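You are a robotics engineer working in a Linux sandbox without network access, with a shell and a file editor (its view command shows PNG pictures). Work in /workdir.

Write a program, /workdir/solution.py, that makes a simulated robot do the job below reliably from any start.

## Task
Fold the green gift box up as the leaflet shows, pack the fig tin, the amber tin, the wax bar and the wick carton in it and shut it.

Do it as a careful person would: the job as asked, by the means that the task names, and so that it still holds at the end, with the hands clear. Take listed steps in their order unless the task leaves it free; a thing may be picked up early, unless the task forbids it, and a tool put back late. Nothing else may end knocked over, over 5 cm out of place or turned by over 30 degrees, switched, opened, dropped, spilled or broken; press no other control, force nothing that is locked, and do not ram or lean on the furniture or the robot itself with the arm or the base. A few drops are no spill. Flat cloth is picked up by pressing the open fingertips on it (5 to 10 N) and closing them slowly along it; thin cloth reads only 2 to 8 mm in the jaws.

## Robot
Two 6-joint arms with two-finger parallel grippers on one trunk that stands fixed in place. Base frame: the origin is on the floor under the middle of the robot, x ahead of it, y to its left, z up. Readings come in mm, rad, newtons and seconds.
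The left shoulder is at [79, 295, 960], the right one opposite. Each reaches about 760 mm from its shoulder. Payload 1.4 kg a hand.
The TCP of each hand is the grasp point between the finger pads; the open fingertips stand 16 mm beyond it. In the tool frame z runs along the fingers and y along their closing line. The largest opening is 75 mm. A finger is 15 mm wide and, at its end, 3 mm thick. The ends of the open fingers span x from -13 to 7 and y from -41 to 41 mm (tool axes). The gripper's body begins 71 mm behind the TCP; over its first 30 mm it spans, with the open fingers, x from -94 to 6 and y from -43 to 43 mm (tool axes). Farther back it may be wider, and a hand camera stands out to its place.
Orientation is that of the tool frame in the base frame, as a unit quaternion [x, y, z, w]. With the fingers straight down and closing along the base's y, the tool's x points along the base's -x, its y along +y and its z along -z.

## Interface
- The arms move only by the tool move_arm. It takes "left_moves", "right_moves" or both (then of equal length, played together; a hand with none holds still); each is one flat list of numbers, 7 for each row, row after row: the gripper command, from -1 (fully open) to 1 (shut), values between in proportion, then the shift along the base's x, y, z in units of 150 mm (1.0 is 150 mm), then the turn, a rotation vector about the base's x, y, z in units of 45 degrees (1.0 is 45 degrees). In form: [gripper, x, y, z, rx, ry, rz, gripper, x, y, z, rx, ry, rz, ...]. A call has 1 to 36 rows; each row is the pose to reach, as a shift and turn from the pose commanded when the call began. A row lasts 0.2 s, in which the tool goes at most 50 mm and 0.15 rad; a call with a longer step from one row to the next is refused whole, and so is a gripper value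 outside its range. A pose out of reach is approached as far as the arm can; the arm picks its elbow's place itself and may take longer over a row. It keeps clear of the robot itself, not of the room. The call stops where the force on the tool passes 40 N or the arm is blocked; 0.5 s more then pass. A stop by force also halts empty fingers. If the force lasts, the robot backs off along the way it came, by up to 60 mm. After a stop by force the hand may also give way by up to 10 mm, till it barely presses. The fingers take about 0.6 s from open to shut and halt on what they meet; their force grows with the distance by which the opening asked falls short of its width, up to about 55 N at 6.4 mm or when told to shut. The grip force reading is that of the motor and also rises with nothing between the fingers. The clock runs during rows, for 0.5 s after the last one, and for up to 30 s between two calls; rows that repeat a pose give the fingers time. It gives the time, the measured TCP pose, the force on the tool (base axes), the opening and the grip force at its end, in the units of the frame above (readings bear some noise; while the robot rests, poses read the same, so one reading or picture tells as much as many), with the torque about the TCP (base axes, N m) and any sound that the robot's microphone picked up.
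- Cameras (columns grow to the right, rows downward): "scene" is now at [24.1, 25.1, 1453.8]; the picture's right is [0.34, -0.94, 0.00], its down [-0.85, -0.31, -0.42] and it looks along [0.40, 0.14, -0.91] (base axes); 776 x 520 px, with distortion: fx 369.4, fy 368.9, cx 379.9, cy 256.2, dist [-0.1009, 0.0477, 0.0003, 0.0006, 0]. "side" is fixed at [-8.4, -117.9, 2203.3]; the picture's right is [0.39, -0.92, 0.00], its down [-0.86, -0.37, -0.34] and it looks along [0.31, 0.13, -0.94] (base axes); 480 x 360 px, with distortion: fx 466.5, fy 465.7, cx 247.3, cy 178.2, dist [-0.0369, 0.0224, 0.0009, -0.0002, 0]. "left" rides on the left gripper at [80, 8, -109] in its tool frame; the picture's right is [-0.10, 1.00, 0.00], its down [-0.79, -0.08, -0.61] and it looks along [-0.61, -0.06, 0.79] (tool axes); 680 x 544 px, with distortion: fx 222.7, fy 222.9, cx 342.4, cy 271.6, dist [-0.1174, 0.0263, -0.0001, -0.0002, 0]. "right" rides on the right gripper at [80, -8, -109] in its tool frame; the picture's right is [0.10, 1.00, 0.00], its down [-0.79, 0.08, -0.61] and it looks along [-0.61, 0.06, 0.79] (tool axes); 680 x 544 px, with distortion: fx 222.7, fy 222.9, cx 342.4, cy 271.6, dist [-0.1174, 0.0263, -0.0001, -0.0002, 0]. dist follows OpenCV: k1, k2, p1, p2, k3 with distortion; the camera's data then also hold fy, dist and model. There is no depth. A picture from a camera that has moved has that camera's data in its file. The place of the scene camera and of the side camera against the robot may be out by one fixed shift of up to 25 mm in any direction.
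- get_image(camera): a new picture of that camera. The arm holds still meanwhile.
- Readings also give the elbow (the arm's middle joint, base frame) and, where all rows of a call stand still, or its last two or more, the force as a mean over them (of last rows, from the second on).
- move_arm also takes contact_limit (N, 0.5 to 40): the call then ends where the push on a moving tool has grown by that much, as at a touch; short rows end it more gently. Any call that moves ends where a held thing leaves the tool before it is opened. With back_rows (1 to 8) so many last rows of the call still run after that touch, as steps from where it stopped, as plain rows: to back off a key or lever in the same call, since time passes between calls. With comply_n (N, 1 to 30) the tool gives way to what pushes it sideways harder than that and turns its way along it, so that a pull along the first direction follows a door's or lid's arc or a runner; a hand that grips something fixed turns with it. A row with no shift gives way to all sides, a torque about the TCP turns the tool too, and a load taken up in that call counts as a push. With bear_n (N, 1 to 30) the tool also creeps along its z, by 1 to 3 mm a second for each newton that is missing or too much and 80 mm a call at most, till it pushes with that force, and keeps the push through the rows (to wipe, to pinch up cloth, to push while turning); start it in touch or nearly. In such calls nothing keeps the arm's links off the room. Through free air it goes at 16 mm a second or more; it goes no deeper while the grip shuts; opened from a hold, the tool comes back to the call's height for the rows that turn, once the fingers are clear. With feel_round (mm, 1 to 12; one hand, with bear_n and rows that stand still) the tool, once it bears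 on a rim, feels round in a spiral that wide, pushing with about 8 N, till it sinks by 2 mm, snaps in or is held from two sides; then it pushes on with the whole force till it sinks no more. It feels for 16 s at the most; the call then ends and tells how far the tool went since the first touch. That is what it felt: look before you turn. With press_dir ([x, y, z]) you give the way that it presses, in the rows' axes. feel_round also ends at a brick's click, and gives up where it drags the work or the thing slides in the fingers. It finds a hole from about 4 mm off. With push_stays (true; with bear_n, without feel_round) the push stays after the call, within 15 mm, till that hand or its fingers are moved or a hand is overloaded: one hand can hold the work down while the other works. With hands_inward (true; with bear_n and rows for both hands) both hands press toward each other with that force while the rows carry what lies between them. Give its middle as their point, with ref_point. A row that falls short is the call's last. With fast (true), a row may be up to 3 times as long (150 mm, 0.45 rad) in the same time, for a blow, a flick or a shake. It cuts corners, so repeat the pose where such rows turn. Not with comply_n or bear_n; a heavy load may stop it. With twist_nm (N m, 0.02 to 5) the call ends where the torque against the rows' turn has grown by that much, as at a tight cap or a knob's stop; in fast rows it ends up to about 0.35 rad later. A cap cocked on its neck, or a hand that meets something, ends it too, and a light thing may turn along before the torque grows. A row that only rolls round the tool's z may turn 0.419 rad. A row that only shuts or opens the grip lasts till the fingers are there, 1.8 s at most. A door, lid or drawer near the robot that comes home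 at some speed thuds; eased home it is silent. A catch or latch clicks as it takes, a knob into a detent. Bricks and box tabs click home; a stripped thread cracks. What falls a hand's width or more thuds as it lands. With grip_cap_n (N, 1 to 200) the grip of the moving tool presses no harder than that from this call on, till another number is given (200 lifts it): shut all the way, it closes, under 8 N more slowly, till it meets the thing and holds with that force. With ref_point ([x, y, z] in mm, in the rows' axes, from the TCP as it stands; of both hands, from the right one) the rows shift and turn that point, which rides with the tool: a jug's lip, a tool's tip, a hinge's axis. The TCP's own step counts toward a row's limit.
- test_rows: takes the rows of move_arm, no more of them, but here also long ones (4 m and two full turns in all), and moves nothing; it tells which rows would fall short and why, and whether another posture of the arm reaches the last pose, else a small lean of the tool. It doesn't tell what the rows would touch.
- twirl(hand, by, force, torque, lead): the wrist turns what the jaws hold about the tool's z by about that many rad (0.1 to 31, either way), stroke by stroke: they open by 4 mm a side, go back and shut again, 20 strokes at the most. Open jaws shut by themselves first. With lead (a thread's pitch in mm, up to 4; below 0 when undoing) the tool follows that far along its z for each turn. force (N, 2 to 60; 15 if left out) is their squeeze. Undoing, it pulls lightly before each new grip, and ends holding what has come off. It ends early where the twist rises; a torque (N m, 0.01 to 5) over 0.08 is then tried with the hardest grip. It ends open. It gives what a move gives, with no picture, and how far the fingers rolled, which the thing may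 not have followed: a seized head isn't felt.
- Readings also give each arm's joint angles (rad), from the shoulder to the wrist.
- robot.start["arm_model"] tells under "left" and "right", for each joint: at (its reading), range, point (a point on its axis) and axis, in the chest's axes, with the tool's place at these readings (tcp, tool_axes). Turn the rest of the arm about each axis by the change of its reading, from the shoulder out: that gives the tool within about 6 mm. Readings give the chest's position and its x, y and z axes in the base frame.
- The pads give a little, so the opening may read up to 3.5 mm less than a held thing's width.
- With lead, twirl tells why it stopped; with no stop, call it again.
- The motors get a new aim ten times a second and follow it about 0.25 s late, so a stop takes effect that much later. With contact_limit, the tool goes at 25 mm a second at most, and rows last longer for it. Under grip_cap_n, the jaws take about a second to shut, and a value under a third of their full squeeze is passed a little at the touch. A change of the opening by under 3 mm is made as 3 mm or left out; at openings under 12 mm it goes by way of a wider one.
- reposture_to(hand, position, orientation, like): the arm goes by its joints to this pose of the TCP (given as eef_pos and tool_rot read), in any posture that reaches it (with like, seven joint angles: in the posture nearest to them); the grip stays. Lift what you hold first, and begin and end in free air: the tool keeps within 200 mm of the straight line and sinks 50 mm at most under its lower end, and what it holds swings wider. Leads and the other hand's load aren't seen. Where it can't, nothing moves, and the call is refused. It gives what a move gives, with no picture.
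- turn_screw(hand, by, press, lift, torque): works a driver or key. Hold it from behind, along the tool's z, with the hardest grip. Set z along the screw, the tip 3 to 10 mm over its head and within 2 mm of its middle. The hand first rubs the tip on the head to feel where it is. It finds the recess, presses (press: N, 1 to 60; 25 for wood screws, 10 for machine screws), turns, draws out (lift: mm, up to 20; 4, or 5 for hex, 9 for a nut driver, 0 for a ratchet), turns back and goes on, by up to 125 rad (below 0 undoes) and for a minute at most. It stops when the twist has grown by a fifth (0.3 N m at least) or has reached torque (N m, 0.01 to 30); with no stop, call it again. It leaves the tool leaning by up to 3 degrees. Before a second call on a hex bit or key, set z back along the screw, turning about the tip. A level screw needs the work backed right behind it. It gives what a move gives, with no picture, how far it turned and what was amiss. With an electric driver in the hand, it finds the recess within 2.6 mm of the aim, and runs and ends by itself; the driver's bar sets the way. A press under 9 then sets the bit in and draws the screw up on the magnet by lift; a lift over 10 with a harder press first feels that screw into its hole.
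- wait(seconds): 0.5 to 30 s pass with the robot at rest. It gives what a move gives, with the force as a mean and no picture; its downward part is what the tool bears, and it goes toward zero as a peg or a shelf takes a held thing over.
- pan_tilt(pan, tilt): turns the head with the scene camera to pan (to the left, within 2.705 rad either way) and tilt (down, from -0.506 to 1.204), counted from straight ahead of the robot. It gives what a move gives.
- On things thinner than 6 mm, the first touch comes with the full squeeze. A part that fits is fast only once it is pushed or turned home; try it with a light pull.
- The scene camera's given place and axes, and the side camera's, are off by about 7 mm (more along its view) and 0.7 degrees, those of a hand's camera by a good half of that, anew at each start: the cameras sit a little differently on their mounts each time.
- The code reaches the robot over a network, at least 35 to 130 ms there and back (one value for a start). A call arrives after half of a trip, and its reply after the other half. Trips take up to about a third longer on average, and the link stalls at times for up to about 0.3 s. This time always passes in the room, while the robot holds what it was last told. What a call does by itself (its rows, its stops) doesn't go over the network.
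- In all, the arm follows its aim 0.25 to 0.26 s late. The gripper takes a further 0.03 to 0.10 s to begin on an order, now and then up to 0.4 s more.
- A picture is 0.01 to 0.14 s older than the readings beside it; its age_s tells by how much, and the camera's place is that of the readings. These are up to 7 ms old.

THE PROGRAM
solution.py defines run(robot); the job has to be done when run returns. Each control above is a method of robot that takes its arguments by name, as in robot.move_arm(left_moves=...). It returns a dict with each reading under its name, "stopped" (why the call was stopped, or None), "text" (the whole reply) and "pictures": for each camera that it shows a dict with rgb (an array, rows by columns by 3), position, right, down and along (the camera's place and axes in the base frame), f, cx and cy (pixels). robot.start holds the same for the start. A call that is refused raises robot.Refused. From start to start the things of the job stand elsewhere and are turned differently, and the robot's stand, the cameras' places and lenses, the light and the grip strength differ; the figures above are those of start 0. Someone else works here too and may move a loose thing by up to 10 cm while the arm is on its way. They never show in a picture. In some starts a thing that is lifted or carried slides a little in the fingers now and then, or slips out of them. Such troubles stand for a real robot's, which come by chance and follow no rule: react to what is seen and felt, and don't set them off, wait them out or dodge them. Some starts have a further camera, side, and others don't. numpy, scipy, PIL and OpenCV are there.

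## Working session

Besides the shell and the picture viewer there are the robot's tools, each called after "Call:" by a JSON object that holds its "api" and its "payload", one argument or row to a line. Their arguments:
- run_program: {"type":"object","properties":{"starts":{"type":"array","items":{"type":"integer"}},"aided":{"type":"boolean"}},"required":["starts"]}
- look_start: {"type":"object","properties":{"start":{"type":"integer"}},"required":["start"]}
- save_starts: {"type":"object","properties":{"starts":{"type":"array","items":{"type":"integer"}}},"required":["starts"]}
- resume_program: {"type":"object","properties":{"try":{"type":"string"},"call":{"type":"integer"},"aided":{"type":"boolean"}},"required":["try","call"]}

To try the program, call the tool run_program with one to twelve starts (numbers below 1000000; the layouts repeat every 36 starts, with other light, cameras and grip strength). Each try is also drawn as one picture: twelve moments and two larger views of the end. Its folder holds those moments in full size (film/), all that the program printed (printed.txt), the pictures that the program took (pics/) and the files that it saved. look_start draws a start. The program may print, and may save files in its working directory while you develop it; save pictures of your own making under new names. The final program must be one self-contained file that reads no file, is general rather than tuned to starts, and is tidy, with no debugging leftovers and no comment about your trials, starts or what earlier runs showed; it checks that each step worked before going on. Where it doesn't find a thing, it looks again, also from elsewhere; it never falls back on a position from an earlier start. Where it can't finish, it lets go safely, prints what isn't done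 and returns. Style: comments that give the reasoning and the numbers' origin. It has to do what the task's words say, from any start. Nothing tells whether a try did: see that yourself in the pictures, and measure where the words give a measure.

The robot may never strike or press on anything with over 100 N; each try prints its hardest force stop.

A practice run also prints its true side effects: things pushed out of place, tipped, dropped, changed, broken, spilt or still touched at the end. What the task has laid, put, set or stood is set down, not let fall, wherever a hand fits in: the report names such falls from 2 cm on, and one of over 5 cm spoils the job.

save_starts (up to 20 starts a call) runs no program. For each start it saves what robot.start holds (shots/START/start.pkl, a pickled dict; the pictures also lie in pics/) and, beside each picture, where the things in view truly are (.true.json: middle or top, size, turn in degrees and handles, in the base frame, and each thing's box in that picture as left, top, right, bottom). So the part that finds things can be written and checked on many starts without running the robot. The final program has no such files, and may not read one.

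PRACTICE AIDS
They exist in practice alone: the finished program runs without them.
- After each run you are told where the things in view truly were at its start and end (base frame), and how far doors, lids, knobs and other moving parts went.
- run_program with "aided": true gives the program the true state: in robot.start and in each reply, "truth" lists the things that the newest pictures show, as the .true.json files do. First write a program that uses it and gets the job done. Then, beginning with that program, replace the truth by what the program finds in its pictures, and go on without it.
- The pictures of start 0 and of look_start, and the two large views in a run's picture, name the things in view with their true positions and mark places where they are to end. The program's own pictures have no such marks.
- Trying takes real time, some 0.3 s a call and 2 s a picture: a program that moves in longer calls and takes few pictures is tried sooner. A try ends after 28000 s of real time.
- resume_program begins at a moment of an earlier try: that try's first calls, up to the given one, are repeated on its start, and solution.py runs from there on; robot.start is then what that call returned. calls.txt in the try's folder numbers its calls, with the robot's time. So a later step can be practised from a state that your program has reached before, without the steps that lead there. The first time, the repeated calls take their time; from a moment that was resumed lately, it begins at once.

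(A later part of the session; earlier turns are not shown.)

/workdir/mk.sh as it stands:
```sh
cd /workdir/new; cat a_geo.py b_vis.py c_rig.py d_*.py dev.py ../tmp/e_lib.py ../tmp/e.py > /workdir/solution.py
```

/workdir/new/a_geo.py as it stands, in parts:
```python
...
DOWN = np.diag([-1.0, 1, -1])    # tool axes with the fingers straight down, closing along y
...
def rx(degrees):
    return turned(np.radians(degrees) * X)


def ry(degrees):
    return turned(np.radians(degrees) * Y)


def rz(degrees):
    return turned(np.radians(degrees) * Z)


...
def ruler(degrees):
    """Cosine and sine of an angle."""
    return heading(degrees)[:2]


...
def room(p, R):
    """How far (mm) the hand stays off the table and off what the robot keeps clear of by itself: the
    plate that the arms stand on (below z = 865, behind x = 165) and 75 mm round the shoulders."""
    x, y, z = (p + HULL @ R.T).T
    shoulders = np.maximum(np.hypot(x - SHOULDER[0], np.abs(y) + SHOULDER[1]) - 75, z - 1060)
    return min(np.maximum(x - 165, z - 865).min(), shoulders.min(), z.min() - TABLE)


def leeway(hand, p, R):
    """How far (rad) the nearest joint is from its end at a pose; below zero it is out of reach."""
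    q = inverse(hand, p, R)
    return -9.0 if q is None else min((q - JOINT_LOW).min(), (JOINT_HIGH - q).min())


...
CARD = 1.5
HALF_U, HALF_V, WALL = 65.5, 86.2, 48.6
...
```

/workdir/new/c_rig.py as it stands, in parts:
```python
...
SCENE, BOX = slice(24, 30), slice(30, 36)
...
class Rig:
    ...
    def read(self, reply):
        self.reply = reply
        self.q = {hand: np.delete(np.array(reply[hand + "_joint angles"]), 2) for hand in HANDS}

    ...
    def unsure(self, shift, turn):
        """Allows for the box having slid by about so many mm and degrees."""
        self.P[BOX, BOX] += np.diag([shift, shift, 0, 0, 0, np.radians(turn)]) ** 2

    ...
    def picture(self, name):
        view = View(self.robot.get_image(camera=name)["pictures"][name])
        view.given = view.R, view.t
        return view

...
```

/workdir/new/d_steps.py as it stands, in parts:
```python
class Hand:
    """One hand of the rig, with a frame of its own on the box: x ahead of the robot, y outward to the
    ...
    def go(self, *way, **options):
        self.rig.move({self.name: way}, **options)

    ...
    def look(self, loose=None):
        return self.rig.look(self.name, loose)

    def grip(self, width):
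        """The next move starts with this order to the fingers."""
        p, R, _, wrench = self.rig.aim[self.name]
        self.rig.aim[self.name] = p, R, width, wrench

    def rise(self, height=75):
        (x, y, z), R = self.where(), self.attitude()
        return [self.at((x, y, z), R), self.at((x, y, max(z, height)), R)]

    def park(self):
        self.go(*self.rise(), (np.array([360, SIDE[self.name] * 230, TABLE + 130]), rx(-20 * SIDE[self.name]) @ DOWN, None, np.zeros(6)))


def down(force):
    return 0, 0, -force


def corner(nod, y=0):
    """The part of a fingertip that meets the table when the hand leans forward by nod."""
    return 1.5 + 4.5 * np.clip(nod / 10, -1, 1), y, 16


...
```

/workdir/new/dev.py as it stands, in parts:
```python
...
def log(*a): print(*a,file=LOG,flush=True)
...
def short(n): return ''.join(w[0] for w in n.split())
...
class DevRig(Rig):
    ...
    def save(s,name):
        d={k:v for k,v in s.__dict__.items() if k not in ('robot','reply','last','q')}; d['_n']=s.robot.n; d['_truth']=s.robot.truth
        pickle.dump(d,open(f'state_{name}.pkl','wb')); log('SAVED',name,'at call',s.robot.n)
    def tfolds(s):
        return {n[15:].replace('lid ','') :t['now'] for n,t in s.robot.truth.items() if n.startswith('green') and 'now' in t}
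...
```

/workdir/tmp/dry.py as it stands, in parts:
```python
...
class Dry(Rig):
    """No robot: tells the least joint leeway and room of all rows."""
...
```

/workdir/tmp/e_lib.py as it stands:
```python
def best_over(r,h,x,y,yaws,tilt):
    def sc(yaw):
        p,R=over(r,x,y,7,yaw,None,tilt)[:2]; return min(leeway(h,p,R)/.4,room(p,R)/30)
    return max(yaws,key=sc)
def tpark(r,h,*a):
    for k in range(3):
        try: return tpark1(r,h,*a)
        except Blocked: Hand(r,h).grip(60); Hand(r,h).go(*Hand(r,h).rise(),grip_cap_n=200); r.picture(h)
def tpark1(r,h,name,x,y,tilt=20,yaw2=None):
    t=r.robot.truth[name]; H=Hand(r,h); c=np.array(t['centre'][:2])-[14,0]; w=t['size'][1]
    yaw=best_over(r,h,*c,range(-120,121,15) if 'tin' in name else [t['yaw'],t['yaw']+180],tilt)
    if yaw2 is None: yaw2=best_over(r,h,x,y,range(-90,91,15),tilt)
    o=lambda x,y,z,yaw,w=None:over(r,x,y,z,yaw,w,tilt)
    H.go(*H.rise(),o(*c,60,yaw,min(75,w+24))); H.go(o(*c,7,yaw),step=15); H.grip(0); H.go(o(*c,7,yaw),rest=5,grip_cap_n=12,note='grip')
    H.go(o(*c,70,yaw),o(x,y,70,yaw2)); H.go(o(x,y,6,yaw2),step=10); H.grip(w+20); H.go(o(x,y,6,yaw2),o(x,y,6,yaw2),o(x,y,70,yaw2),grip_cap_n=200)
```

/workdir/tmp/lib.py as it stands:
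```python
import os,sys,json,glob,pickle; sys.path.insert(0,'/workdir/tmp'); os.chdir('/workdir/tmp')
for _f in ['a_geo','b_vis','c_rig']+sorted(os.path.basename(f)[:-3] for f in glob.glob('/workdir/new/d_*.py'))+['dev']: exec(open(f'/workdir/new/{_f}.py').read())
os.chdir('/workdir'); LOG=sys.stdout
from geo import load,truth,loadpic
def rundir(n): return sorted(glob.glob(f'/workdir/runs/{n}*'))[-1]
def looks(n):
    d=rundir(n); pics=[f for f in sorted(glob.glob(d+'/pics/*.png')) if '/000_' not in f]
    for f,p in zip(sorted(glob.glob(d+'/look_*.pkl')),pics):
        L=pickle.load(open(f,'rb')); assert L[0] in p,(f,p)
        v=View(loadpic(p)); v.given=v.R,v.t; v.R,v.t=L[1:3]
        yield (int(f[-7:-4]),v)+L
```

Call:
{"api": "resume_program", "payload": {
  "try": "052_start13",
  "call": 230,
  "aided": true
}}

```text
start 13: the program ran to its end; ended at 492 s after 16 calls; force stops 0; side effects: gift front is still touched; gift inner is still touched; picture: runs/059_start13/film.png
truly, at the start (base frame, mm): green gift box middle [398.0, -27.0, 741.0], turned -88.0 degrees; fig tin middle [269.0, -210.0, 749.0], turned -6.0 degrees; green gift box inside top [400.0, -27.0, 742.0], turned -88.0 degrees; amber tin middle [400.0, -235.0, 749.0], turned 120.0 degrees; wax bar middle [327.0, 194.0, 749.0], turned -88.0 degrees; wick carton middle [246.0, 240.0, 749.0], turned -96.0 degrees; green gift box right side middle [403.0, -138.0, 741.0], turned to -0.0 degrees (shut 90.0, open 0.0); green gift box right front ear middle [311.0, -141.0, 741.0], turned to -0.0 degrees (shut 90.0, open 0.0); green gift box left side middle [394.0, 83.0, 741.0], turned to -0.0 degrees (shut 90.0, open 0.0); green gift box left front ear middle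 [302.0, 80.0, 741.0], turned to -0.0 degrees (shut 90.0, open 0.0); green gift box right back ear middle [492.0, -134.0, 741.0], turned to 0.0 degrees (shut 90.0, open 0.0); green gift box front wall middle [308.0, -31.0, 741.0], turned to -0.0 degrees (shut 90.0, open 0.0); green gift box left back ear middle [483.0, 87.0, 741.0], turned to 0.0 degrees (shut 90.0, open 0.0); green gift box wall top middle [281.0, -32.0, 741.0], turned to -0.0 degrees (shut 90.0, open 0.0); green gift box inner wall middle [254.0, -33.0, 741.0], turned to -0.0 degrees (shut 90.0, open 0.0); green gift box back wall middle [488.0, -24.0, 741.0], turned to -0.0 degrees (shut 90.0, open 0.0)
truly, at the end (base frame, mm): green gift box middle [378.0, 25.0, 743.0], turned 146.0 degrees; fig tin middle [578.0, -306.0, 749.0], turned -156.0 degrees; green gift box inside top [377.0, 23.0, 744.0], turned 146.0 degrees; amber tin middle [639.0, -252.0, 749.0], turned 136.0 degrees; wax bar middle [344.0, 374.0, 749.0], turned 90.0 degrees; wick carton middle [284.0, 451.0, 749.0], turned -106.0 degrees; green gift box inner wall middle [412.0, 75.0, 767.0], turned to 89.9 degrees (shut 90.0, open 0.0); green gift box front wall middle [415.0, 79.0, 767.0], turned to 89.5 degrees (shut 90.0, open 0.0); green gift box wall top middle [414.0, 77.0, 791.0], turned to 90.7 degrees (shut 90.0, open 0.0); green gift box left lid wing middle [361.0, -173.0, 778.0], turned to 45.9 degrees (shut 90.0, open 0.0); green gift box right side middle [307.0, 72.0, 768.0], turned to 91.5 degrees (shut 90.0, open 0.0); green gift box left side middle [450.0, -23.0, 766.0], turned to 89.3 degrees (shut 90.0, open 0.0); green gift box left back ear middle [393.0, -61.0, 767.0], turned to 90.3 degrees (shut 90.0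, open 0.0); green gift box lid middle [282.0, -120.0, 766.0], turned to -0.3 degrees (shut 90.0, open 0.0); green gift box right back ear middle [294.0, 5.0, 767.0], turned to 90.5 degrees (shut 90.0, open 0.0); green gift box back wall middle [328.0, -50.0, 748.0], turned to 11.6 degrees (shut 90.0, open 0.0)
truly, parts that move: green gift box right side turns from 90 (shut) to 0 (open) degrees: -0 at the start, -0 to 91.6 on the way, 91.5 at the end; green gift box right front ear turns from 90 (shut) to 0 (open) degrees: -0 at the start, -0 to 89.6 on the way, 89.6 at the end; green gift box left side turns from 90 (shut) to 0 (open) degrees: -0 at the start, -0 to 89.3 on the way, 89.3 at the end; green gift box left front ear turns from 90 (shut) to 0 (open) degrees: -0 at the start, -0 to -0 on the way, -0 at the end; green gift box right back ear turns from 90 (shut) to 0 (open) degrees: 0 at the start, 0 to 90.6 on the way, 90.5 at the end; green gift box front wall turns from 90 (shut) to 0 (open) degrees: -0 at the start, -0 to 89.9 on the way, 89.5 at the end; green gift box left back ear turns from 90 (shut) to 0 (open) degrees: 0 at the start, 0 to 90.4 on the way, 90.3 at the end; green gift box wall top turns from 90 (shut) to 0 (open) degrees: -0 at the start, -0 to 90.7 on the way, 90.7 at the end
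```

```bash
cd /workdir; ./L 0 150
```

```text
231  r [261 4 175] is [262 1 172] F [1 3 1] w0.0 g43  
232  l [-62 -0 22] is [-62 -1 20] F [-0 -3 0] w7.0 g58  BOX[383 24 742 -122 0]
   look 233 scene  341/454  box [369 25] -121.9 off [-13.5 0.8 -2.0] 0.1 bw=33~1(32) l=-1~2(0)
234  r [163 142 78] is [164 142 77] F [1 -2 0] w40.1 g0  
   look 235 right  184/382 moved [-1.0 -0.2 -0.0] box [369 24] -121.8 off [-14.1 0.9 -2.0] 0.2 bw=32~1(32) l=-0~1(0) lw=-1~1(1)
236  r [169 102 68] is [171 104 66] F [-2 5 -0] w40.1 g0  
237  r [163 98 78] is [166 97 78] F [1 1 -1] w1.5 g58  lw=39
238  r [188 82 24] is [191 78 25] F [2 2 7] w1.5 g58  l=-2 lw=88
239  r [188 52 27] is [191 52 22] F [2 1 2] w26.4 g1  bw=1 lw=85 BOX[379 30 742 -126 1]
240  r [188 41 21] is [191 47 13] F [3 1 2] w36.7 g1  l=-0 lw=78
242  r [188 41 7] is [192 47 5] F [1 1 16] w36.3 g0  lw=75
243  r [189 62 28] is [189 65 27] F [-2 2 -2] w36.5 g0  bw=10 l=-2 lw=72 BOX[377 26 743 -125 1]
244  r [150 76 118] is [151 75 114] F [3 -2 0] w43.5 g0  bw=12 l=-0 lw=46
   look 245 right  200/393 moved [-3.0 5.2 -0.6] box [368 24] -122.0 off [-10.3 -1.4 -3.2] 2.0 tilt 1 bw=15~1(12) l=-3~2(-0) lw=48~1(46)
SAVED lw at call 245
{'right side': 91.5, 'right front ear': 89.6, 'left side': 89.3, 'left front ear': 89.6, 'right back ear': 90.5, 'front wall': 89.5, 'left back ear': 
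```

```bash
cd /workdir; ./L 033 130 | sed -n '/SAVED ears/,$p' | head -24; cat > tmp/e.py <<'EOF'
def ray(a): return rx(a)@Y
def slide(rig,h,x,y,yaw):
    start=rig.x[BOX][[0,1,5]]; way=[]
    for f in np.linspace(0,1,5)[1:]:
        rig.x[BOX][[0,1,5]]=start+f*(np.array([x,y,np.radians(yaw)])-start); way.append(h.at((0,-3,22),rx(0)))
    h.go(*way,step=15,turn=.08,rest=3); rig.unsure(3,2)
LID_FOLDS={'left wing':((82.1,78,0),-90,44,10),'right wing':((-82.1,78,0),90,-25,-20),'flap':((-10,123.2,0),0,20,20)}
def crease(rig,name,r0=40):
    hand=Hand(rig,'right',90,(0,HALF_U)); place,turn,nod,nod2=LID_FOLDS[name]
    def at(up,p,roll,width,finger=0,push=0,nod=nod):
        wall=up*rig.folds['back wall']; L=rx(wall+up*rig.folds['lid']); C=L@rz(turn)
        return hand.at(CARD/2*Z+WALL*ray(wall)+L@place+C@p,C@rx(roll-90)@ry(-nod),width,corner(nod,finger),down(push))
    def pinch(s): return at(1,18*ray(s),s,0)
    def squeeze(y,z,push=16,up=0,lift=0):
        w=np.hypot(y+46,z)
        return at(up,(0,-46,lift),90+np.degrees(np.arctan2(z,y+46)),w,-w/2,push,nod2)
    loose={'back wall':4,'lid':3,name:3}
    hand.go(at(1,(0,58,12),r0,40)); hand.look(loose)
    hand.go(at(1,(0,18,0),r0,40),step=20); hand.grip(0); hand.go(pinch(r0),rest=3)
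    hand.go(*(pinch(s) for s in (65,85,110)),rest=3)
    hand.go(pinch(85),pinch(62)); hand.grip(30); hand.go(pinch(62),pinch(62),at(1,55*ray(65),65,30),squeeze(29,0,0,1,50))
    hand.look({'back wall':4,'lid':3,name:25})
    hand.go(squeeze(29,0,0,1,0),squeeze(29,0,0,.5),squeeze(29,0,0,.1),step=15)
    hand.go(squeeze(29,2,0),squeeze(29,2),step=6)
    for p in ((17,10),(8,22),(-4,27),(-17,21),(-24,12),(-27,2),(-27,-2)):
        hand.go(squeeze(*p),step=5,turn=.07,rest=1)
    rig.picture('right')
    hand.go(squeeze(-24,12),squeeze(-17,21),squeeze(-4,27),squeeze(10,15),squeeze(10,0,0,.3,10),squeeze(10,0,0,.7,50),step=15); hand.look({'back wall':8,'lid':3,name:20})
def run(robot):
    r=start(robot,('052','back')); r.cheat=True; r.quiet=False; r.folds.update({'back wall':32,'lid':0})
    h=Hand(r,'left',90,(0,HALF_U)); R=Hand(r,'right',90,(0,HALF_U))
    for name,yaw in (('left wing',-122),('right wing',-48),('flap',-85)):
        R.go((np.array([400,-240,930.]),rx(15)@ry(-15)@DOWN,None,np.zeros(6)))
        slide(r,h,370,25,yaw); r.look('scene',{'back wall':4,'lid':3})
        crease(r,name); r.save(short(name))
        if r.tfolds().get(name,90)<80: break
    r.picture('scene'); log(r.tfolds())
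EOF
sh mk.sh; ./D
```

```text
SAVED ears at call 153
154  l [192 91 79] is [192 88 79] F [-5 2 0] w74.9 g0  
155  l [192 91 14] is [190 88 14] F [-3 2 3] w74.9 g0  
   look 156 left  104/119 moved [-1.3 -0.5 -0.3] box [383 -2] -0.6 off [-13.3 3.3 -1.5] 0.4 
157  l [192 88 3] is [183 86 -7] F [-4 1 28] w65.7 g2  BOX[395 -6 741 -1 0]
158  l [192 83 16] is [188 82 9] F [-3 1 23] w44.5 g0  lw=19
159  l [192 86 58] is [189 85 53] F [5 -3 -1] w75.0 g0  
160  l [-26 226 116] is [-28 222 111] F [3 0 -0] w75.0 g0  
161  r [179 -16 16] is [179 -15 18] F [-0 -1 2] w0.0 g44  
162  r [179 -16 2] is [177 -17 0] F [-6 -3 16] w0.0 g43  
163  l [192 139 26] is [198 134 42] F [-6 1 6] w0.0 g44  
164  l [192 135 8] is [198 132 39] F [-13 3 12] w0.0 g45  
   look 165 left  104/130 moved [1.0 3.6 1.8] box [382 -3] -1.1 off [-13.4 2.9 -1.4] -0.1 lw=19~1(19)
166  l [192 114 2] is [195 120 49] F [-0 -0 2] w0.0 g0 ['stops so far: 1, the hardest at 40 N', 'stopped in row 9 (left hand): the
move 8 leeway 0.09 8r4 room 125
move 30 leeway -9.00 30rx room 30
move 31 leeway -9.00 31rx room 20
move 32 leeway -9.00 32rx room 14
move 33 leeway -9.00 33rx room 18
move 34 leeway -9.00 34rx room 27
move 36 leeway -9.00 36rx room 14
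dry: moves 54 leeway -9.00 room 10
```

```bash
cd /workdir; cat > tmp/s1.py <<'EOF'
exec(open("/workdir/tmp/dry.py").read())
def ray(a): return rx(a)@Y
P={'left wing':((82.1,78,0),-90),'right wing':((-82.1,78,0),90),'flap':((-10,123.2,0),0)}
for name,(place,turn) in P.items():
  for flip in (0,180):
    print(name,'flip',flip,'nods',list(range(-45,46,15)))
    for yaw in (-150,-135,-120,-105,-90,-75,-60,-45,-30):
        r=Dry(370,25,yaw); hand=Hand(r,'right',90,(0,HALF_U)); out=[]
        for nod in range(-45,46,15):
            m=9
            for y,z in ((29,0),(8,22),(-17,21),(-27,0)):
                w=np.hypot(y+46,z); C=rz(turn)
                p,R=hand.at(WALL*Y+place+C@(0,-46,0),C@rx(np.degrees(np.arctan2(z,y+46)))@ry(-nod)@rz(flip),w,corner(nod,-w/2*(1 if flip==0 else -1)))[:2]
                m=min(m,leeway('right',p,R),room(p,R)/50)
            out.append('%5.2f'%m if m>0 else '    -')
        if any('.' in o for o in out): print('  ',yaw,*out)
EOF
python3 tmp/s1.py
```

```text
left wing flip 0 nods [-45, -30, -15, 0, 15, 30, 45]
   -120     -     -  0.41  0.38  0.37  0.20     -
   -105     -     -  0.41  0.67  0.44  0.26  0.17
   -90     -     -  0.41  0.69  0.54  0.46  0.20
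   -75     -     -  0.41  0.66  0.58  0.47  0.20
   -60     -     -  0.41  0.44  0.34  0.18     -
   -45     -     -  0.29     -     -     -     -
left wing flip 180 nods [-45, -30, -15, 0, 15, 30, 45]
   -105     -     -     -     -  0.04     -     -
   -90     -     -  0.01  0.22  0.37     -     -
   -75     -  0.19  0.36  0.50  0.37     -     -
   -60  0.10  0.51  0.50  0.41  0.13     -     -
   -45  0.10  0.45     -     -     -     -     -
   -30  0.10     -     -     -     -     -     -
right wing flip 0 nods [-45, -30, -15, 0, 15, 30, 45]
   -90     -     -  0.29  0.13     -     -     -
   -75     -     -  0.09  0.05     -     -     -
right wing flip 180 nods [-45, -30, -15, 0, 15, 30, 45]
   -120     -     -     -     -  0.11     -     -
   -105  0.10  0.29  0.50  0.46  0.26     -     -
   -90  0.10  0.44  0.35  0.24  0.11     -     -
   -75  0.02  0.05  0.05  0.02     -     -     -
flap flip 0 nods [-45, -30, -15, 0, 15, 30, 45]
   -120     -     -  0.28     -     -     -     -
   -105     -     -  0.20  0.39  0.24     -     -
   -90     -     -  0.13  0.45  0.73  0.54  0.20
   -75     -     -  0.08  0.54  0.73  0.62  0.20
   -60     -     -     -  0.61  0.73  0.62  0.20
   -45     -     -     -  0.26  0.73  0.62  0.20
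   -30     -     -     -     -  0.50  0.62  0.20
flap flip 180 nods [-45, -30, -15, 0, 15, 30, 45]
   -120     -     -  0.01     -     -     -     -
```

```bash
cd /workdir; sed -n '/^def wing/,$p' runs/055*/solution.py; ./L 055 130 | head -50
```

```text
def wing(rig,end):
    hand=Hand(rig,'right',90,(0,HALF_U)); name=('right','left')[end>0]+' wing'
    cone,edge=35,((6,0,16) if end>0 else (-3,0,16))
    def at(p,roll,width,cone=cone):
        bw=rig.folds['back wall']; L=rx(bw+rig.folds['lid'])
        return hand.at(WALL*ray(bw)+L@(p+end*82.1*X),L@ry(-end*roll)@rz(-end*cone)@rx(-90),width,edge)
    def pinch(s,roll,a,width=None): return at(ry(-end*s)@(end*15,a,0),roll,width,25 if end>0 else 35)
    def wrap_(b,h,a,behind=3): return at(np.array([end*b,a,(h-behind)/2]),0,h+behind)
    loose={'back wall':4,'lid':3,name:3}
    hand.go(pinch(0,20,190,40)); hand.look(loose)
    hand.go(pinch(0,20,135),pinch(0,20,86),step=20); hand.grip(0); hand.go(pinch(20,20,86),rest=3)
    hand.go(*(pinch(s,s,86) for s in (45,65,85,105,120)),rest=3)
    hand.go(*(pinch(s,s,86) for s in (100,80,65))); hand.grip(30); hand.go(pinch(65,65,86),pinch(65,65,86),pinch(65,65,138))
    hand.go(wrap_(35,26,138,12),wrap_(30,26,135,12)); hand.look({'back wall':3,'lid':3,name:8})
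    hand.go(wrap_(30,28,80,10),step=15)
    for b in (0,-20,-36,-50): hand.go(wrap_(b,28,80,2),step=8,rest=2)
    hand.go(wrap_(-46,14,80,2),rest=2)
    hand.grip(0); hand.go(wrap_(-40,0,80,0),rest=4); rig.picture('right')
    hand.go(wrap_(-36,30,80,6),wrap_(10,32,80,10),wrap_(15,34,190,10),step=15); hand.look({'back wall':3,'lid':3,name:8})
def flap(rig):
    hand=Hand(rig,'right',90,(0,HALF_U))
    def at(p,pitch,width):
        bw=rig.folds['back wall']; L=rx(bw+rig.folds['lid'])
        return hand.at(WALL*ray(bw)+L@(p+123.2*Y-15*X),L@rx(pitch)@rz(18)@rx(-90),width)
    def pinch(s,d=14,width=None,pitch=None): return at(d*ray(s),s if pitch is None else pitch,width)
    def wrap_(b,h,behind=3): return at(np.array([0,b,(h-behind)/2]),0,h+behind)
    hand.go(pinch(0,70,40,25)); hand.look({'back wall':4,'lid':3})
    hand.go(pinch(0,14,40,25),step=20); hand.grip(0); hand.go(pinch(25),rest=3)
    hand.go(*(pinch(s) for s in (45,65,85,105)),rest=3); rig.picture('right')
    hand.go(*(pinch(s) for s in (85,60))); hand.grip(30); hand.go(pinch(58),pinch(58),pinch(58,55),wrap_(50,24,12)); hand.look({'back wall':3,'lid':3,'flap':8})
    rig.save('flap0')
    for b,h in ((15,22),(0,26),(-20,28),(-45,28)): hand.go(wrap_(b,h,2),step=8,rest=2)
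    hand.go(wrap_(-44,14,2),rest=2)
    hand.grip(0); hand.go(wrap_(-40,0,0),rest=4); rig.picture('right')
    hand.go(wrap_(-36,30,6),wrap_(60,34,10),step=15); hand.look({'back wall':3,'lid':3,'flap':8})
def run(robot):
    r=start(robot,('052','back')); r.cheat=True; r.quiet=False; r.folds.update({'back wall':32,'lid':0})
    h=Hand(r,'left',90,(0,HALF_U)); R=Hand(r,'right',90,(0,HALF_U))
    R.go((np.array([360,-270,920.]),rx(45)@DOWN,None,np.zeros(6)))
    slide(r,h,385,40,-122); r.look('scene',{'back wall':4,'lid':3})
    wing(r,1); r.save('wing1'); R.go((np.array([360,-270,920.]),rx(45)@DOWN,None,np.zeros(6))); r.quiet=True
    slide(r,h,385,30,-73); r.look('scene',{'back wall':4,'lid':3})
    wing(r,-1); r.save('wings'); r.quiet=False;  R.go((np.array([360,-270,920.]),rx(45)@DOWN,None,np.zeros(6)))
    slide(r,h,375,30,-95); r.look('scene',{'back wall':4,'lid':3})
    flap(r); r.picture('scene'); r.save('flap'); log(r.tfolds())
231  r [284 -40 169] is [287 -44 166] F [-0 -0 -0] w0.0 g43  
232  l [-62 -0 22] is [-62 -0 20] F [0 -6 1] w7.0 g58  BOX[400 38 742 -122 1]
   look 233 scene  347/453  box [385 40] -121.9 off [-15.1 1.8 -2.0] 0.1 tilt 1 bw=33~1(32) l=-2~2(0)
234  r [266 101 126] is [268 99 125] F [-2 1 2] w39.7 g0  
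   look 235 right  195/355 moved [0.1 -1.5 0.5] box [385 40] -121.9 off [-14.5 1.6 -2.1] 0.1 tilt 1 bw=32~1(32) l=0~2(0) lw=1~1(1)
236  r [177 101 72] is [179 102 69] F [2 -4 2] w39.7 g0  
237  r [175 100 76] is [176 99 73] F [1 1 -1] w1.5 g58  l=4 lw=18
238  r [169 73 84] is [170 73 84] F [-3 2 -0] w1.5 g58  l=2 lw=119
239  r [169 90 85] is [171 90 82] F [3 -2 1] w1.5 g58  lw=65 BOX[398 39 742 -123 0]
240  r [213 90 113] is [216 89 111] F [-2 2 -0] w29.4 g0  l=-0 lw=61
241  r [215 116 102] is [217 115 101] F [0 4 -1] w38.6 g0  bw=30
   look 242 right  264/400 moved [0.1 2.6 0.1] box [384 41] -122.0 off [-13.6 1.5 -1.9] 1.0 bw=30~1(30) l=-0~1(-0) lw=63~1(61)
243  r [170 116 70] is [171 115 67] F [1 -3 0] w38.6 g0  
244  r [168 86 74] is [170 85 68] F [0 6 -3] w29.4 g0  
245  r [168 66 74] is [170 70 69] F [0 6 -3] w29.4 g0  BOX[390 45 743 -125 1]
246  r [168 50 74] is [169 61 69] F [0 7 -3] w29.4 g0  BOX[388 49 744 -127 2]
247  r [168 36 74] is [168 50 68] F [1 8 -3] w29.4 g0  BOX[385 53 745 -129 2]
248  r [172 40 68] is [175 42 64] F [0 -4 2] w16.3 g0  bw=40 BOX[392 44 743 -124 1]
249  r [175 46 63] is [176 46 59] F [-0 -4 2] w0.0 g40  bw=35
251  r [264 101 128] is [268 98 124] F [-1 3 -1] w45.0 g0  bw=33 BOX[394 41 743 -123 0]
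   look 252 right  186/347 moved [-0.4 1.5 -0.0] box [384 41] -122.1 off [-9.9 -0.2 -2.9] 0.9 bw=33~2(33) l=1~2(0) lw=67~1(61)
SAVED wing1 at call 252
253  r [267 137 169] is [271 136 167] F [1 -1 -1] w45.0 g0  
   look 255 scene  305/384  box [384 31] -73.2 off [-13.7 1.7 -0.9] 0.8 bw=32~2(33) l=0~2(0)
   look 257 right  288/382 moved [-2.2 -0.5 1.7] box [385 30] -73.1 off [-12.9 0.9 -1.0] -0.1 bw=34~1(33) l=-1~1(0) rw=-1~1(0)
   look 264 right  238/377 moved [-0.4 0.9 0.3] box [384 29] -73.0 off [-12.6 2.0 -0.9] 0.0 bw=29~1(30) l=-0~1(-0) rw=62~2(61)
   look 274 right  245/404 moved [-2.1 -2.6 -0.5] box [385 29] -72.9 off [-17.6 -0.1 -0.9] -0.9 bw=33~1(33) l=-1~1(-3) rw=68~2(61)
SAVED wings at call 274
275  r [267 -110 169] is [267 -112 168] F [-1 -3 -2] w43.1 g0  f=-1 l=-3 rw=61 BOX[403 29 741 -72 0]
276  l [-62 -0 22] is [-62 1 20] F [-3 -4 0] w7.0 g58  l=-0 BOX[391 29 742 -95 0]
   look 277 scene  345/440  box [377 30] -94.6 off [-13.8 1.5 -1.9] 0.4 bw=31~2(33) l=1~2(-0)
278  r [271 -15 127] is [272 -17 127] F [1 3 0] w40.1 g0  
   look 279 right  313/461 moved [-0.3 1.6 1.6] box [377 30] -94.6 off [-13.5 1.5 -2.0] 0.4 bw=33~1(33) l=0~1(-0)
280  r [222 -15 101] is [224 -19 99] F [1 0 2] w40.1 g0  
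281  r [217 -15 105] is [218 -19 104] F [1 0 -2] w1.5 g58  f=24 l=2
282  r [200 -15 102] is [204 -20 102] F [4 -2 1] w1.5 g58 ['right SHORT: row 12 (row 12: the arm would meet the other arm; short b
```

```bash
cd /workdir; cat > tmp/e.py <<'EOF'
def ray(a): return rx(a)@Y
def slide(rig,h,x,y,yaw):
    start=rig.x[BOX][[0,1,5]]; way=[]
    for f in np.linspace(0,1,5)[1:]:
        rig.x[BOX][[0,1,5]]=start+f*(np.array([x,y,np.radians(yaw)])-start); way.append(h.at((0,-3,22),rx(0)))
    h.go(*way,step=15,turn=.08,rest=3); rig.unsure(3,2)
LID_FOLDS={'left wing':((82.1,78,0),-90),'right wing':((-82.1,78,0),90),'flap':((-10,123.2,0),0)}
def on_lid(rig,name,up,p,attitude,width,point,push=0):
    place,turn=LID_FOLDS[name]
    wall=up*rig.folds['back wall']; L=rx(wall+up*rig.folds['lid']); C=L@rz(turn)
    return Hand(rig,'right',90,(0,HALF_U)).at(CARD/2*Z+WALL*ray(wall)+L@place+C@p,C@attitude,width,point,down(push))
def bend(rig,name,nod,peak=115,low=1,r0=40):
    hand=Hand(rig,'right')
    def at(p,roll,width,up=1): return on_lid(rig,name,up,p,rx(roll-90)@ry(-nod),width,corner(nod))
    def pinch(s): return at(17*ray(s),s,0,np.interp(s,(r0,peak),(1,low)))
    hand.go(at((0,58,12),r0,40)); hand.look({'back wall':4,'lid':3,name:3})
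    hand.go(at((0,17,0),r0,40),step=20); hand.grip(0); hand.go(pinch(r0),rest=3)
    hand.go(*(pinch(s) for s in (65,85,peak)),rest=3)
    hand.go(pinch(85),pinch(60)); hand.grip(30); hand.go(pinch(60),pinch(60),at(65*ray(60),60,30))
    hand.look({'back wall':6,'lid':3,name:25})
def flatten(rig,name,nod,flip=1):
    hand=Hand(rig,'right')
    def squeeze(y,z,push=16,up=0,lift=0):
        w=np.hypot(y+46,z)
        return on_lid(rig,name,up,(0,-46,lift),rx(np.degrees(np.arctan2(z,y+46)))@ry(-nod)@rz(90-90*flip),w,corner(flip*nod,-flip*w/2),push)
    hand.go(squeeze(29,0,0,.5,90)); hand.look({'back wall':6,'lid':3,name:5})
    hand.go(squeeze(29,0,0,1,0),squeeze(29,0,0,.5),squeeze(29,0,0,.1),step=15)
    hand.go(squeeze(29,2,0),squeeze(29,2),step=6)
    for p in ((17,10),(8,22),(-4,27),(-17,21),(-24,12),(-27,2),(-27,-2)):
        hand.go(squeeze(*p),step=5,turn=.07,rest=1)
    rig.picture('right')
    hand.go(squeeze(-24,12),squeeze(-17,21),squeeze(-4,27),squeeze(10,15),squeeze(10,0,0,.3,10),squeeze(10,0,0,.5,70),step=15); hand.look({'back wall':12,'lid':3,name:20})
def run(robot):
    r=start(robot,('052','back')); r.cheat=True; r.quiet=True; r.folds.update({'back wall':32,'lid':0})
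    h=Hand(r,'left',90,(0,HALF_U)); R=Hand(r,'right',90,(0,HALF_U))
    for name,yaw,*how in (('left wing',-122,44),('right wing',-48,-25),('flap',-88,20,108,.4)):
        R.go((np.array([400,-240,930.]),rx(15)@ry(-15)@DOWN,None,np.zeros(6)))
        slide(r,h,370,25,yaw); r.look('scene',{'back wall':4,'lid':3})
        bend(r,name,*how)
    r.save('bent'); r.quiet=False
    for name,*how in (('left wing',0),('right wing',-20,-1),('flap',15)):
        flatten(r,name,*how); r.save(short(name))
        if r.tfolds().get(name,90)<80: break
    r.picture('scene'); log(r.tfolds())
EOF
sh mk.sh; ./D
```

```text
move 14 leeway 0.03 14r4 room 99
move 26 leeway 0.10 26r4 room 73
dry: moves 57 leeway 0.03 room 35
```

Call:
{"api": "resume_program", "payload": {
  "try": "052_start13",
  "call": 230,
  "aided": true
}}

```text
start 13: the program crashed; ended at 526 s after 36 calls; force stops 0; side effects: gift front is still touched; gift inner is still touched; picture: runs/060_start13/film.png
truly, at the start (base frame, mm): green gift box middle [398.0, -27.0, 741.0], turned -88.0 degrees; fig tin middle [269.0, -210.0, 749.0], turned -6.0 degrees; green gift box inside top [400.0, -27.0, 742.0], turned -88.0 degrees; amber tin middle [400.0, -235.0, 749.0], turned 120.0 degrees; wax bar middle [327.0, 194.0, 749.0], turned -88.0 degrees; wick carton middle [246.0, 240.0, 749.0], turned -96.0 degrees; green gift box right side middle [403.0, -138.0, 741.0], turned to -0.0 degrees (shut 90.0, open 0.0); green gift box right front ear middle [311.0, -141.0, 741.0], turned to -0.0 degrees (shut 90.0, open 0.0); green gift box left side middle [394.0, 83.0, 741.0], turned to -0.0 degrees (shut 90.0, open 0.0); green gift box left front ear middle [302.0, 80.0, 741.0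], turned to -0.0 degrees (shut 90.0, open 0.0); green gift box right back ear middle [492.0, -134.0, 741.0], turned to 0.0 degrees (shut 90.0, open 0.0); green gift box front wall middle [308.0, -31.0, 741.0], turned to -0.0 degrees (shut 90.0, open 0.0); green gift box left back ear middle [483.0, 87.0, 741.0], turned to 0.0 degrees (shut 90.0, open 0.0); green gift box wall top middle [281.0, -32.0, 741.0], turned to -0.0 degrees (shut 90.0, open 0.0); green gift box inner wall middle [254.0, -33.0, 741.0], turned to -0.0 degrees (shut 90.0, open 0.0); green gift box back wall middle [488.0, -24.0, 741.0], turned to -0.0 degrees (shut 90.0, open 0.0)
truly, at the end (base frame, mm): green gift box middle [384.0, 24.0, 743.0], turned -179.0 degrees; fig tin middle [578.0, -306.0, 749.0], turned -156.0 degrees; green gift box inside top [384.0, 22.0, 744.0], turned -179.0 degrees; amber tin middle [639.0, -252.0, 749.0], turned 136.0 degrees; wax bar middle [344.0, 374.0, 749.0], turned 90.0 degrees; wick carton middle [284.0, 451.0, 749.0], turned -106.0 degrees; green gift box inner wall middle [383.0, 84.0, 767.0], turned to 90.1 degrees (shut 90.0, open 0.0); green gift box front wall middle [383.0, 90.0, 767.0], turned to 89.5 degrees (shut 90.0, open 0.0); green gift box wall top middle [383.0, 87.0, 791.0], turned to 90.5 degrees (shut 90.0, open 0.0); green gift box left lid wing middle [479.0, -135.0, 805.0], turned to 58.6 degrees (shut 90.0, open 0.0); green gift box lid middle [387.0, -141.0, 790.0], turned to 0.0 degrees (shut 90.0, open 0.0); green gift box lid flap middle [389.0, -200.0, 837.0], turned to 54.7 degrees (shut 90.0, open 0.0); green gift box right side middle [298.0, 22.0, 767.0], turned to 91.5 degrees (shut 90.0, open 0.0); green gift box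 left side middle [471.0, 26.0, 767.0], turned to 89.2 degrees (shut 90.0, open 0.0); green gift box left back ear middle [445.0, -38.0, 767.0], turned to 90.3 degrees (shut 90.0, open 0.0); green gift box right back ear middle [326.0, -40.0, 767.0], turned to 90.5 degrees (shut 90.0, open 0.0)
truly, parts that move: green gift box right side turns from 90 (shut) to 0 (open) degrees: -0 at the start, -0 to 91.6 on the way, 91.5 at the end; green gift box right front ear turns from 90 (shut) to 0 (open) degrees: -0 at the start, -0 to 89.6 on the way, 89.6 at the end; green gift box left side turns from 90 (shut) to 0 (open) degrees: -0 at the start, -0 to 89.3 on the way, 89.2 at the end; green gift box left front ear turns from 90 (shut) to 0 (open) degrees: -0 at the start, -0 to 89.6 on the way, 89.6 at the end; green gift box right back ear turns from 90 (shut) to 0 (open) degrees: 0 at the start, 0 to 90.6 on the way, 90.5 at the end; green gift box front wall turns from 90 (shut) to 0 (open) degrees: -0 at the start, -0 to 89.8 on the way, 89.5 at the end; green gift box left back ear turns from 90 (shut) to 0 (open) degrees: 0 at the start, 0 to 90.4 on the way, 90.3 at the end; green gift box wall top turns from 90 (shut) to 0 (open) degrees: -0 at the start, -0 to 90.7 on the way, 90.5 at the end
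Traceback (most recent call last):
  File "solution.py", line 965, in run
    flatten(r,name,*how); r.save(short(name))
    ~~~~~~~^^^^^^^^^^^^^
  File "solution.py", line 950, in flatten
    hand.go(squeeze(29,0,0,1,0),squeeze(29,0,0,.5),squeeze(29,0,0,.1),step=15)
    ~~~~~~~^^^^^^^^^^^^^^^^^^^^^^^^^^^^^^^^^^^^^^^^^^^^^^^^^^^^^^^^^^^^^^^^^^^
  File "solution.py", line 689, in go
    self.rig.move({self.name: way}, **options)
    ~~~~~~~~~~~~~^^^^^^^^^^^^^^^^^^^^^^^^^^^^^
  File "solution.py", line 898, in move
    try: Rig.move(s,ways,**kw)
         ~~~~~~~~^^^^^^^^^^^^^
  File "solution.py", line 656, in move
    raise Blocked(stop)
<run_path>.Blocked: the right arm falls short
```

```bash
cd /workdir; ./L 0 150
```

```text
   look 233 scene  346/454  box [370 25] -121.9 off [-13.7 1.6 -1.0] 0.1 bw=32~1(32) l=-1~2(0)
   look 235 right  187/382 moved [-0.7 -0.6 0.2] box [370 24] -121.9 off [-13.8 0.7 -0.9] 0.1 bw=32~1(32) l=-0~1(0) lw=-1~1(1)
   look 241 right  258/413 moved [-0.6 0.4 -0.0] box [370 24] -121.9 off [-13.2 0.6 -1.1] 1.1 bw=32~1(29) l=-3~1(0) lw=56~1(59)
   look 244 scene  317/433  box [372 26] -48.5 off [-14.5 0.6 -1.1] 0.5 bw=29~2(29) l=1~2(0)
   look 246 right  190/294 moved [-2.5 0.4 1.2] box [372 24] -48.2 off [-14.0 -0.6 -1.1] 0.8 bw=30~1(29) l=-1~1(-0) rw=-2~1(0)
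LIMIT right 0.01
   look 252 right  232/283 moved [0.7 -1.7 -0.2] box [372 25] -48.2 off [-12.7 1.1 -0.9] -0.2 bw=28~1(26) l=-2~1(-0) rw=56~1(58)
   look 255 scene  351/432  box [371 26] -88.1 off [-14.3 1.1 -1.9] -0.1 bw=26~2(26) l=-1~2(-0)
   look 257 right  324/424 moved [-2.3 -0.7 0.4] box [371 25] -88.1 off [-14.0 -0.2 -1.9] -0.1 bw=27~1(26) l=-2~1(-0) f=2~1(1)
   look 263 right  292/376 moved [-0.1 1.4 -0.1] box [371 25] -88.2 off [-13.0 0.6 -2.9] 0.8 bw=27~1(26) l=-1~1(0) f=55~1(55)
SAVED bent at call 263
264  r [169 74 117] is [168 72 114] F [2 -4 -1] w74.5 g0  bw=26 f=55 lw=59 rw=58 BOX[384 24 743 -89 0]
   look 265 right  147/363 moved [-2.5 -0.3 -2.5] box [372 25] -88.3 off [-12.1 0.6 -3.2] 0.7 bw=27~1(26) l=-2~1(0) lw=58~1(59)
266  r [192 74 7] is [172 75 84] F [0 -1 0] w74.5 g0 ['right SHORT: row 3 (row 3: the arm would meet the other arm; short by 14.0 mm and 0.052 rad)'] 
```

```bash
cd /workdir; python3 - <<'EOF'
s=open('tmp/e.py').read()
s=s[:s.index('def run(robot)')]+'''def run(robot):
    r=start(robot,('060','bent')); r.cheat=True; r.quiet=False
    h=Hand(r,'left',90,(0,HALF_U)); R=Hand(r,'right',90,(0,HALF_U))
    h.grip(36); h.go(h.at((0,-3,22),rx(0)),h.at((0,-3,22),rx(0)),h.at((0,-3,80),rx(0))); h.park()
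    for name,*how in (('left wing',0),('right wing',-20,-1),('flap',15)):
        flatten(r,name,*how); r.save(short(name))
        if r.tfolds().get(name,90)<80: break
    r.picture('scene'); log(r.tfolds())
'''
open('tmp/e.py','w').write(s)
EOF
sh mk.sh; ./D
```

```text
dry: moves 35 leeway 0.25 room 35
```

Call:
{"api": "resume_program", "payload": {
  "try": "060_start13",
  "call": 263,
  "aided": true
}}

```text
start 13: the program ran to its end; ended at 592 s after 45 calls; force stops 0; side effects: none; picture: runs/061_start13/film.png
truly, at the start (base frame, mm): green gift box middle [398.0, -27.0, 741.0], turned -88.0 degrees; fig tin middle [269.0, -210.0, 749.0], turned -6.0 degrees; green gift box inside top [400.0, -27.0, 742.0], turned -88.0 degrees; amber tin middle [400.0, -235.0, 749.0], turned 120.0 degrees; wax bar middle [327.0, 194.0, 749.0], turned -88.0 degrees; wick carton middle [246.0, 240.0, 749.0], turned -96.0 degrees; green gift box right side middle [403.0, -138.0, 741.0], turned to -0.0 degrees (shut 90.0, open 0.0); green gift box right front ear middle [311.0, -141.0, 741.0], turned to -0.0 degrees (shut 90.0, open 0.0); green gift box left side middle [394.0, 83.0, 741.0], turned to -0.0 degrees (shut 90.0, open 0.0); green gift box left front ear middle [302.0, 80.0, 741.0], turned to -0.0 degrees (shut 90.0, open 0.0); green gift box right back ear middle [492.0, -134.0, 741.0], turned to 0.0 degrees (shut 90.0, open 0.0); green gift box front wall middle [308.0, -31.0, 741.0], turned to -0.0 degrees (shut 90.0, open 0.0); green gift box left back ear middle [483.0, 87.0, 741.0], turned to 0.0 degrees (shut 90.0, open 0.0); green gift box wall top middle [281.0, -32.0, 741.0], turned to -0.0 degrees (shut 90.0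, open 0.0); green gift box inner wall middle [254.0, -33.0, 741.0], turned to -0.0 degrees (shut 90.0, open 0.0); green gift box back wall middle [488.0, -24.0, 741.0], turned to -0.0 degrees (shut 90.0, open 0.0)
truly, at the end (base frame, mm): green gift box middle [384.0, 24.0, 741.0], turned -179.0 degrees; fig tin middle [578.0, -306.0, 749.0], turned -156.0 degrees; green gift box inside top [384.0, 22.0, 742.0], turned -179.0 degrees; amber tin middle [639.0, -252.0, 749.0], turned 136.0 degrees; wax bar middle [344.0, 374.0, 749.0], turned 90.0 degrees; wick carton middle [284.0, 451.0, 749.0], turned -106.0 degrees; green gift box lid flap middle [388.0, -196.0, 821.0], turned to 85.5 degrees (shut 90.0, open 0.0); green gift box lid middle [387.0, -145.0, 780.0], turned to -0.3 degrees (shut 90.0, open 0.0); green gift box right lid wing middle [303.0, -143.0, 798.0], turned to 86.7 degrees (shut 90.0, open 0.0); green gift box left lid wing middle [467.0, -140.0, 798.0], turned to 95.3 degrees (shut 90.0, open 0.0); green gift box back wall middle [385.0, -65.0, 750.0], turned to 20.9 degrees (shut 90.0, open 0.0); green gift box wall top middle [382.0, 87.0, 790.0], turned to 89.4 degrees (shut 90.0, open 0.0); green gift box right back ear middle [326.0, -40.0, 765.0], turned to 90.2 degrees (shut 90.0, open 0.0); green gift box front wall middle [382.0, 89.0, 766.0], turned to 89.4 degrees (shut 90.0, open 0.0); green gift box left back ear middle [445.0, -38.0, 766.0], turned to 90.0 degrees (shut 90.0, open 0.0); green gift box inner wall middle [382.0, 83.0, 766.0], turned to 89.7 degrees (shut 90.0, open 0.0)
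truly, parts that move: green gift box right side turns from 90 (shut) to 0 (open) degrees: -0 at the start, -0 to 91.6 on the way, 91.5 at the end; green gift box right front ear turns from 90 (shut) to 0 (open) degrees: -0 at the start, -0 to 89.6 on the way, 89.6 at the end; green gift box left side turns from 90 (shut) to 0 (open) degrees: -0 at the start, -0 to 89.3 on the way, 89.3 at the end; green gift box left front ear turns from 90 (shut) to 0 (open) degrees: -0 at the start, -0 to -0 on the way, -0 at the end; green gift box right back ear turns from 90 (shut) to 0 (open) degrees: 0 at the start, 0 to 90.6 on the way, 90.2 at the end; green gift box front wall turns from 90 (shut) to 0 (open) degrees: -0 at the start, -0 to 89.8 on the way, 89.4 at the end; green gift box left back ear turns from 90 (shut) to 0 (open) degrees: 0 at the start, 0 to 90.4 on the way, 90 at the end; green gift box wall top turns from 90 (shut) to 0 (open) degrees: -0 at the start, -0 to 90.7 on the way, 89.4 at the end
```

```bash
cd /workdir; ./L 0 150
```

```text
264  l [-62 -0 80] is [-64 -2 79] F [0 -1 -2] w36.1 g0  bw=26 f=55 lw=59 rw=58 BOX[384 24 741 -89 0]
265  l [-200 -6 116] is [-202 -8 112] F [0 3 -1] w36.1 g0  bw=24
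266  r [169 74 117] is [168 72 113] F [3 -5 -1] w74.5 g0  
   look 267 right  155/362 moved [-2.4 0.2 -0.9] box [372 24] -88.3 off [-12.3 0.5 -1.1] 0.7 bw=26~1(24) l=-2~1(-0) lw=59~1(59)
268  r [192 74 6] is [194 72 2] F [-2 4 -1] w74.5 g0  bw=22 BOX[384 19 766 -89 22]
269  r [192 74 2] is [193 71 -1] F [-3 3 17] w74.5 g0  
270  r [192 68 6] is [193 65 4] F [-1 3 14] w64.0 g0  lw=74
271  r [192 63 12] is [193 59 11] F [-1 1 17] w57.8 g0  lw=92
272  r [192 57 14] is [194 53 14] F [-1 -1 15] w50.2 g0  lw=107
273  r [192 51 11] is [194 49 11] F [-2 -2 18] w35.5 g0  lw=126
274  r [192 47 7] is [194 48 6] F [-1 -5 18] w23.8 g0  lw=147
275  r [192 46 2] is [194 50 0] F [-0 -5 16] w20.3 g0  lw=170
276  r [192 46 -0] is [193 50 1] F [-0 -3 17] w20.7 g0  lw=172
278  r [175 64 96] is [173 63 93] F [1 -2 -1] w54.9 g0  lw=95 BOX[384 24 741 -89 0]
   look 279 right  146/377 moved [0.1 -0.0 -0.3] box [372 25] -88.3 off [-12.2 0.5 -1.1] 0.7 bw=23~1(22) l=-2~1(-0) lw=95~1(95)
SAVED lw at call 279
280  r [169 -74 114] is [168 -74 109] F [-1 1 0] w74.9 g0  
   look 281 right  253/350 moved [0.4 0.2 -0.2] box [372 24] -88.3 off [-12.1 0.4 -1.1] 0.7 bw=21~1(22) l=1~1(-0) rw=59~1(58)
282  r [188 -74 7] is [188 -75 6] F [-1 -1 3] w74.9 g0  BOX[384 19 764 -89 20]
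283  r [188 -74 3] is [188 -78 2] F [0 -3 22] w74.7 g0  
284  r [188 -67 7] is [188 -72 6] F [1 -5 19] w64.0 g0  rw=73
285  r [188 -63 13] is [189 -66 12] F [-1 -2 16] w57.4 g0  rw=91
286  r [188 -56 16] is [189 -60 15] F [0 -2 14] w49.8 g0  rw=105
287  r [188 -50 12] is [189 -58 12] F [0 -4 14] w35.1 g0  rw=122
288  r [188 -46 8] is [188 -59 9] F [0 2 12] w26.0 g0  rw=134
289  r [188 -45 3] is [188 -60 6] F [1 3 17] w20.1 g8  rw=153
290  r [188 -46 1] is [188 -61 8] F [3 0 28] w21.7 g16  rw=150
292  r [173 -64 94] is [173 -66 91] F [0 0 -2] w57.6 g0  rw=87 BOX[384 24 741 -89 0]
   look 293 right  232/376 moved [0.2 0.1 0.2] box [372 24] -88.3 off [-12.2 0.5 -1.1] 0.7 bw=21~1(21) l=-0~1(-0) rw=85~1(87)
SAVED rw at call 293
294  r [209 -6 120] is [210 -8 117] F [-0 -0 -1] w72.4 g0  
   look 295 right  261/319 moved [-2.0 1.2 0.8] box [372 24] -88.4 off [-11.8 0.0 -1.1] 0.6 bw=21~1(21) l=-0~2(-0) f=55~1(55)
296  r [229 -6 8] is [229 -8 6] F [-0 1 1] w72.4 g0  BOX[384 20 763 -89 20]
297  r [229 -6 3] is [231 -9 1] F [0 -1 18] w74.9 g0  BOX[384 19 765 -89 21]
298  r [223 -6 7] is [223 -9 5] F [2 -2 17] w63.8 g0  f=69
299  r [218 -6 13] is [218 -9 12] F [0 -2 17] w57.2 g0  f=89
300  r [212 -6 15] is [212 -9 16] F [1 -2 17] w49.6 g0  f=104
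301  r [205 -6 12] is [209 -9 13] F [1 -1 16] w35.5 g0  f=120
302  r [202 -6 8] is [210 -9 9] F [-3 2 12] w24.1 g0  f=136
303  r [201 -6 3] is [213 -9 6] F [-2 0 18] w21.1 g16  f=152
304  r [201 -6 1] is [215 -9 9] F [-0 -2 26] w21.1 g16  f=141
306  r [204 -6 99] is [203 -8 96] F [1 -0 -2] w55.3 g0  f=86 BOX[384 24 741 -89 0]
   look 307 right  236/334 moved [0.5 0.5 0.3] box [372 24] -88.4 off [-11.8 -0.0 -1.1] 0.6 bw=21~1(21) l=-0~2(-0) f=86~1(86)
SAVED f at call 307
{'right side': 91.5, 'right front ear': 89.6, 'left side': 89.3, 'left front ear': 89.6, 'right back ear': 90.2, 'front wall': 89.4, 'left back ear': 
```

```bash
cd /workdir; python3 - <<'EOF'
s=open('tmp/e.py').read()
s=s[:s.index('def flatten')]+'''def flatten(rig,name,nod,flip=1):
    hand=Hand(rig,'right')
    def squeeze(y,z,push=18,up=0,lift=0,inward=0):
        w=np.hypot(y+47,z)
        return on_lid(rig,name,up,(0,-47,lift),rx(np.degrees(np.arctan2(z,y+47)))@ry(-nod)@rz(90-90*flip),w,corner(flip*nod,-flip*w/2),(0,-inward,-push))
    hand.go(squeeze(28,0,0,.5,90)); hand.look({'back wall':6,'lid':3,name:5})
    hand.go(squeeze(28,0,0,1,0),squeeze(28,0,0,.5),squeeze(28,0,0,.1),step=15)
    hand.go(squeeze(28,2,0),squeeze(28,2),step=6)
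    for *p,f in ((17,10,0),(8,22,2),(-4,27,4),(-17,22,5),(-23,13,5),(-23,3,3),(-23,-2,2)):
        hand.go(squeeze(*p,inward=f),step=5,turn=.07,rest=1)
    hand.go(squeeze(-22,13),squeeze(-15,22),squeeze(-2,27),squeeze(10,15),squeeze(10,0,0,.3,10),squeeze(10,0,0,.5,70),step=15); hand.look({'back wall':12,'lid':3,name:20})
def shut(rig):
    hand,holder=Hand(rig,'right',90,(0,HALF_U)),Hand(rig,'left',90,(0,HALF_U))
    R=rx(-42); face=(1.5,-4.5,6); tip=(1.5,-3,16)
    def arc(angle,radius,point,normal=0,centre=0): return hand.at(centre*Z+radius*ray(angle),R,0,point,rx(angle)@(0,0,normal))
    def block(back,width,push=0): return holder.at((0,-3.8,44.5)+back*ray(55),rx(-35),width,push=down(push))
    holder.go(*holder.rise(),block(50,30)); holder.look({'back wall':5})
    holder.go(block(0,30),step=12); holder.go(block(0,12),rest=3); holder.go(block(0,12,8))
    e=rig.folds['back wall']
    hand.go(*hand.rise(130),hand.at((0,215,130),R,0),hand.at((0,210,max(10,172*ruler(e)[1]-25)),R,0),arc(e-5,172,face))
    hand.go(*(arc(a,172,face) for a in np.arange(e,50,8)),step=15)
    hand.go(*(arc(a,150,tip,1) for a in (58,66,74,82,90)),step=15,rest=2)
    for a in (105,120,135,145,153,160,166,172,178):
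        hand.go(arc(a,98,tip,1.5,50.5),step=10,rest=2)
        if a in(135,160): rig.picture('left')
        if a==166: rig.save('tucked'); holder.go(block(0,12),block(30,12),block(80,12),step=10); holder.park()
    for f in (5,10,20): hand.go(arc(180,98,tip,f,50.5),rest=3)
    hand.go(arc(175,98,tip,0,50.5),arc(165,98,tip,0,50.5),rest=3); hand.go(*hand.rise(140)); hand.park()
def run(robot):
    r=start(robot,('061','f')); r.cheat=True; r.quiet=False
    for name,*how in (('right wing',-20,-1),('flap',15)):
        flatten(r,name,*how)
    r.save('creased'); shut(r)
    r.picture('scene'); log(r.tfolds())
'''
s=s.replace("width,point,push=0):","width,point,push=(0,0,0)):").replace("width,point,down(push))","width,point,C@push)")
open('tmp/e.py','w').write(s)
EOF
sh mk.sh; ./D
```

```text
dry: moves 46 leeway 0.32 room 35
```

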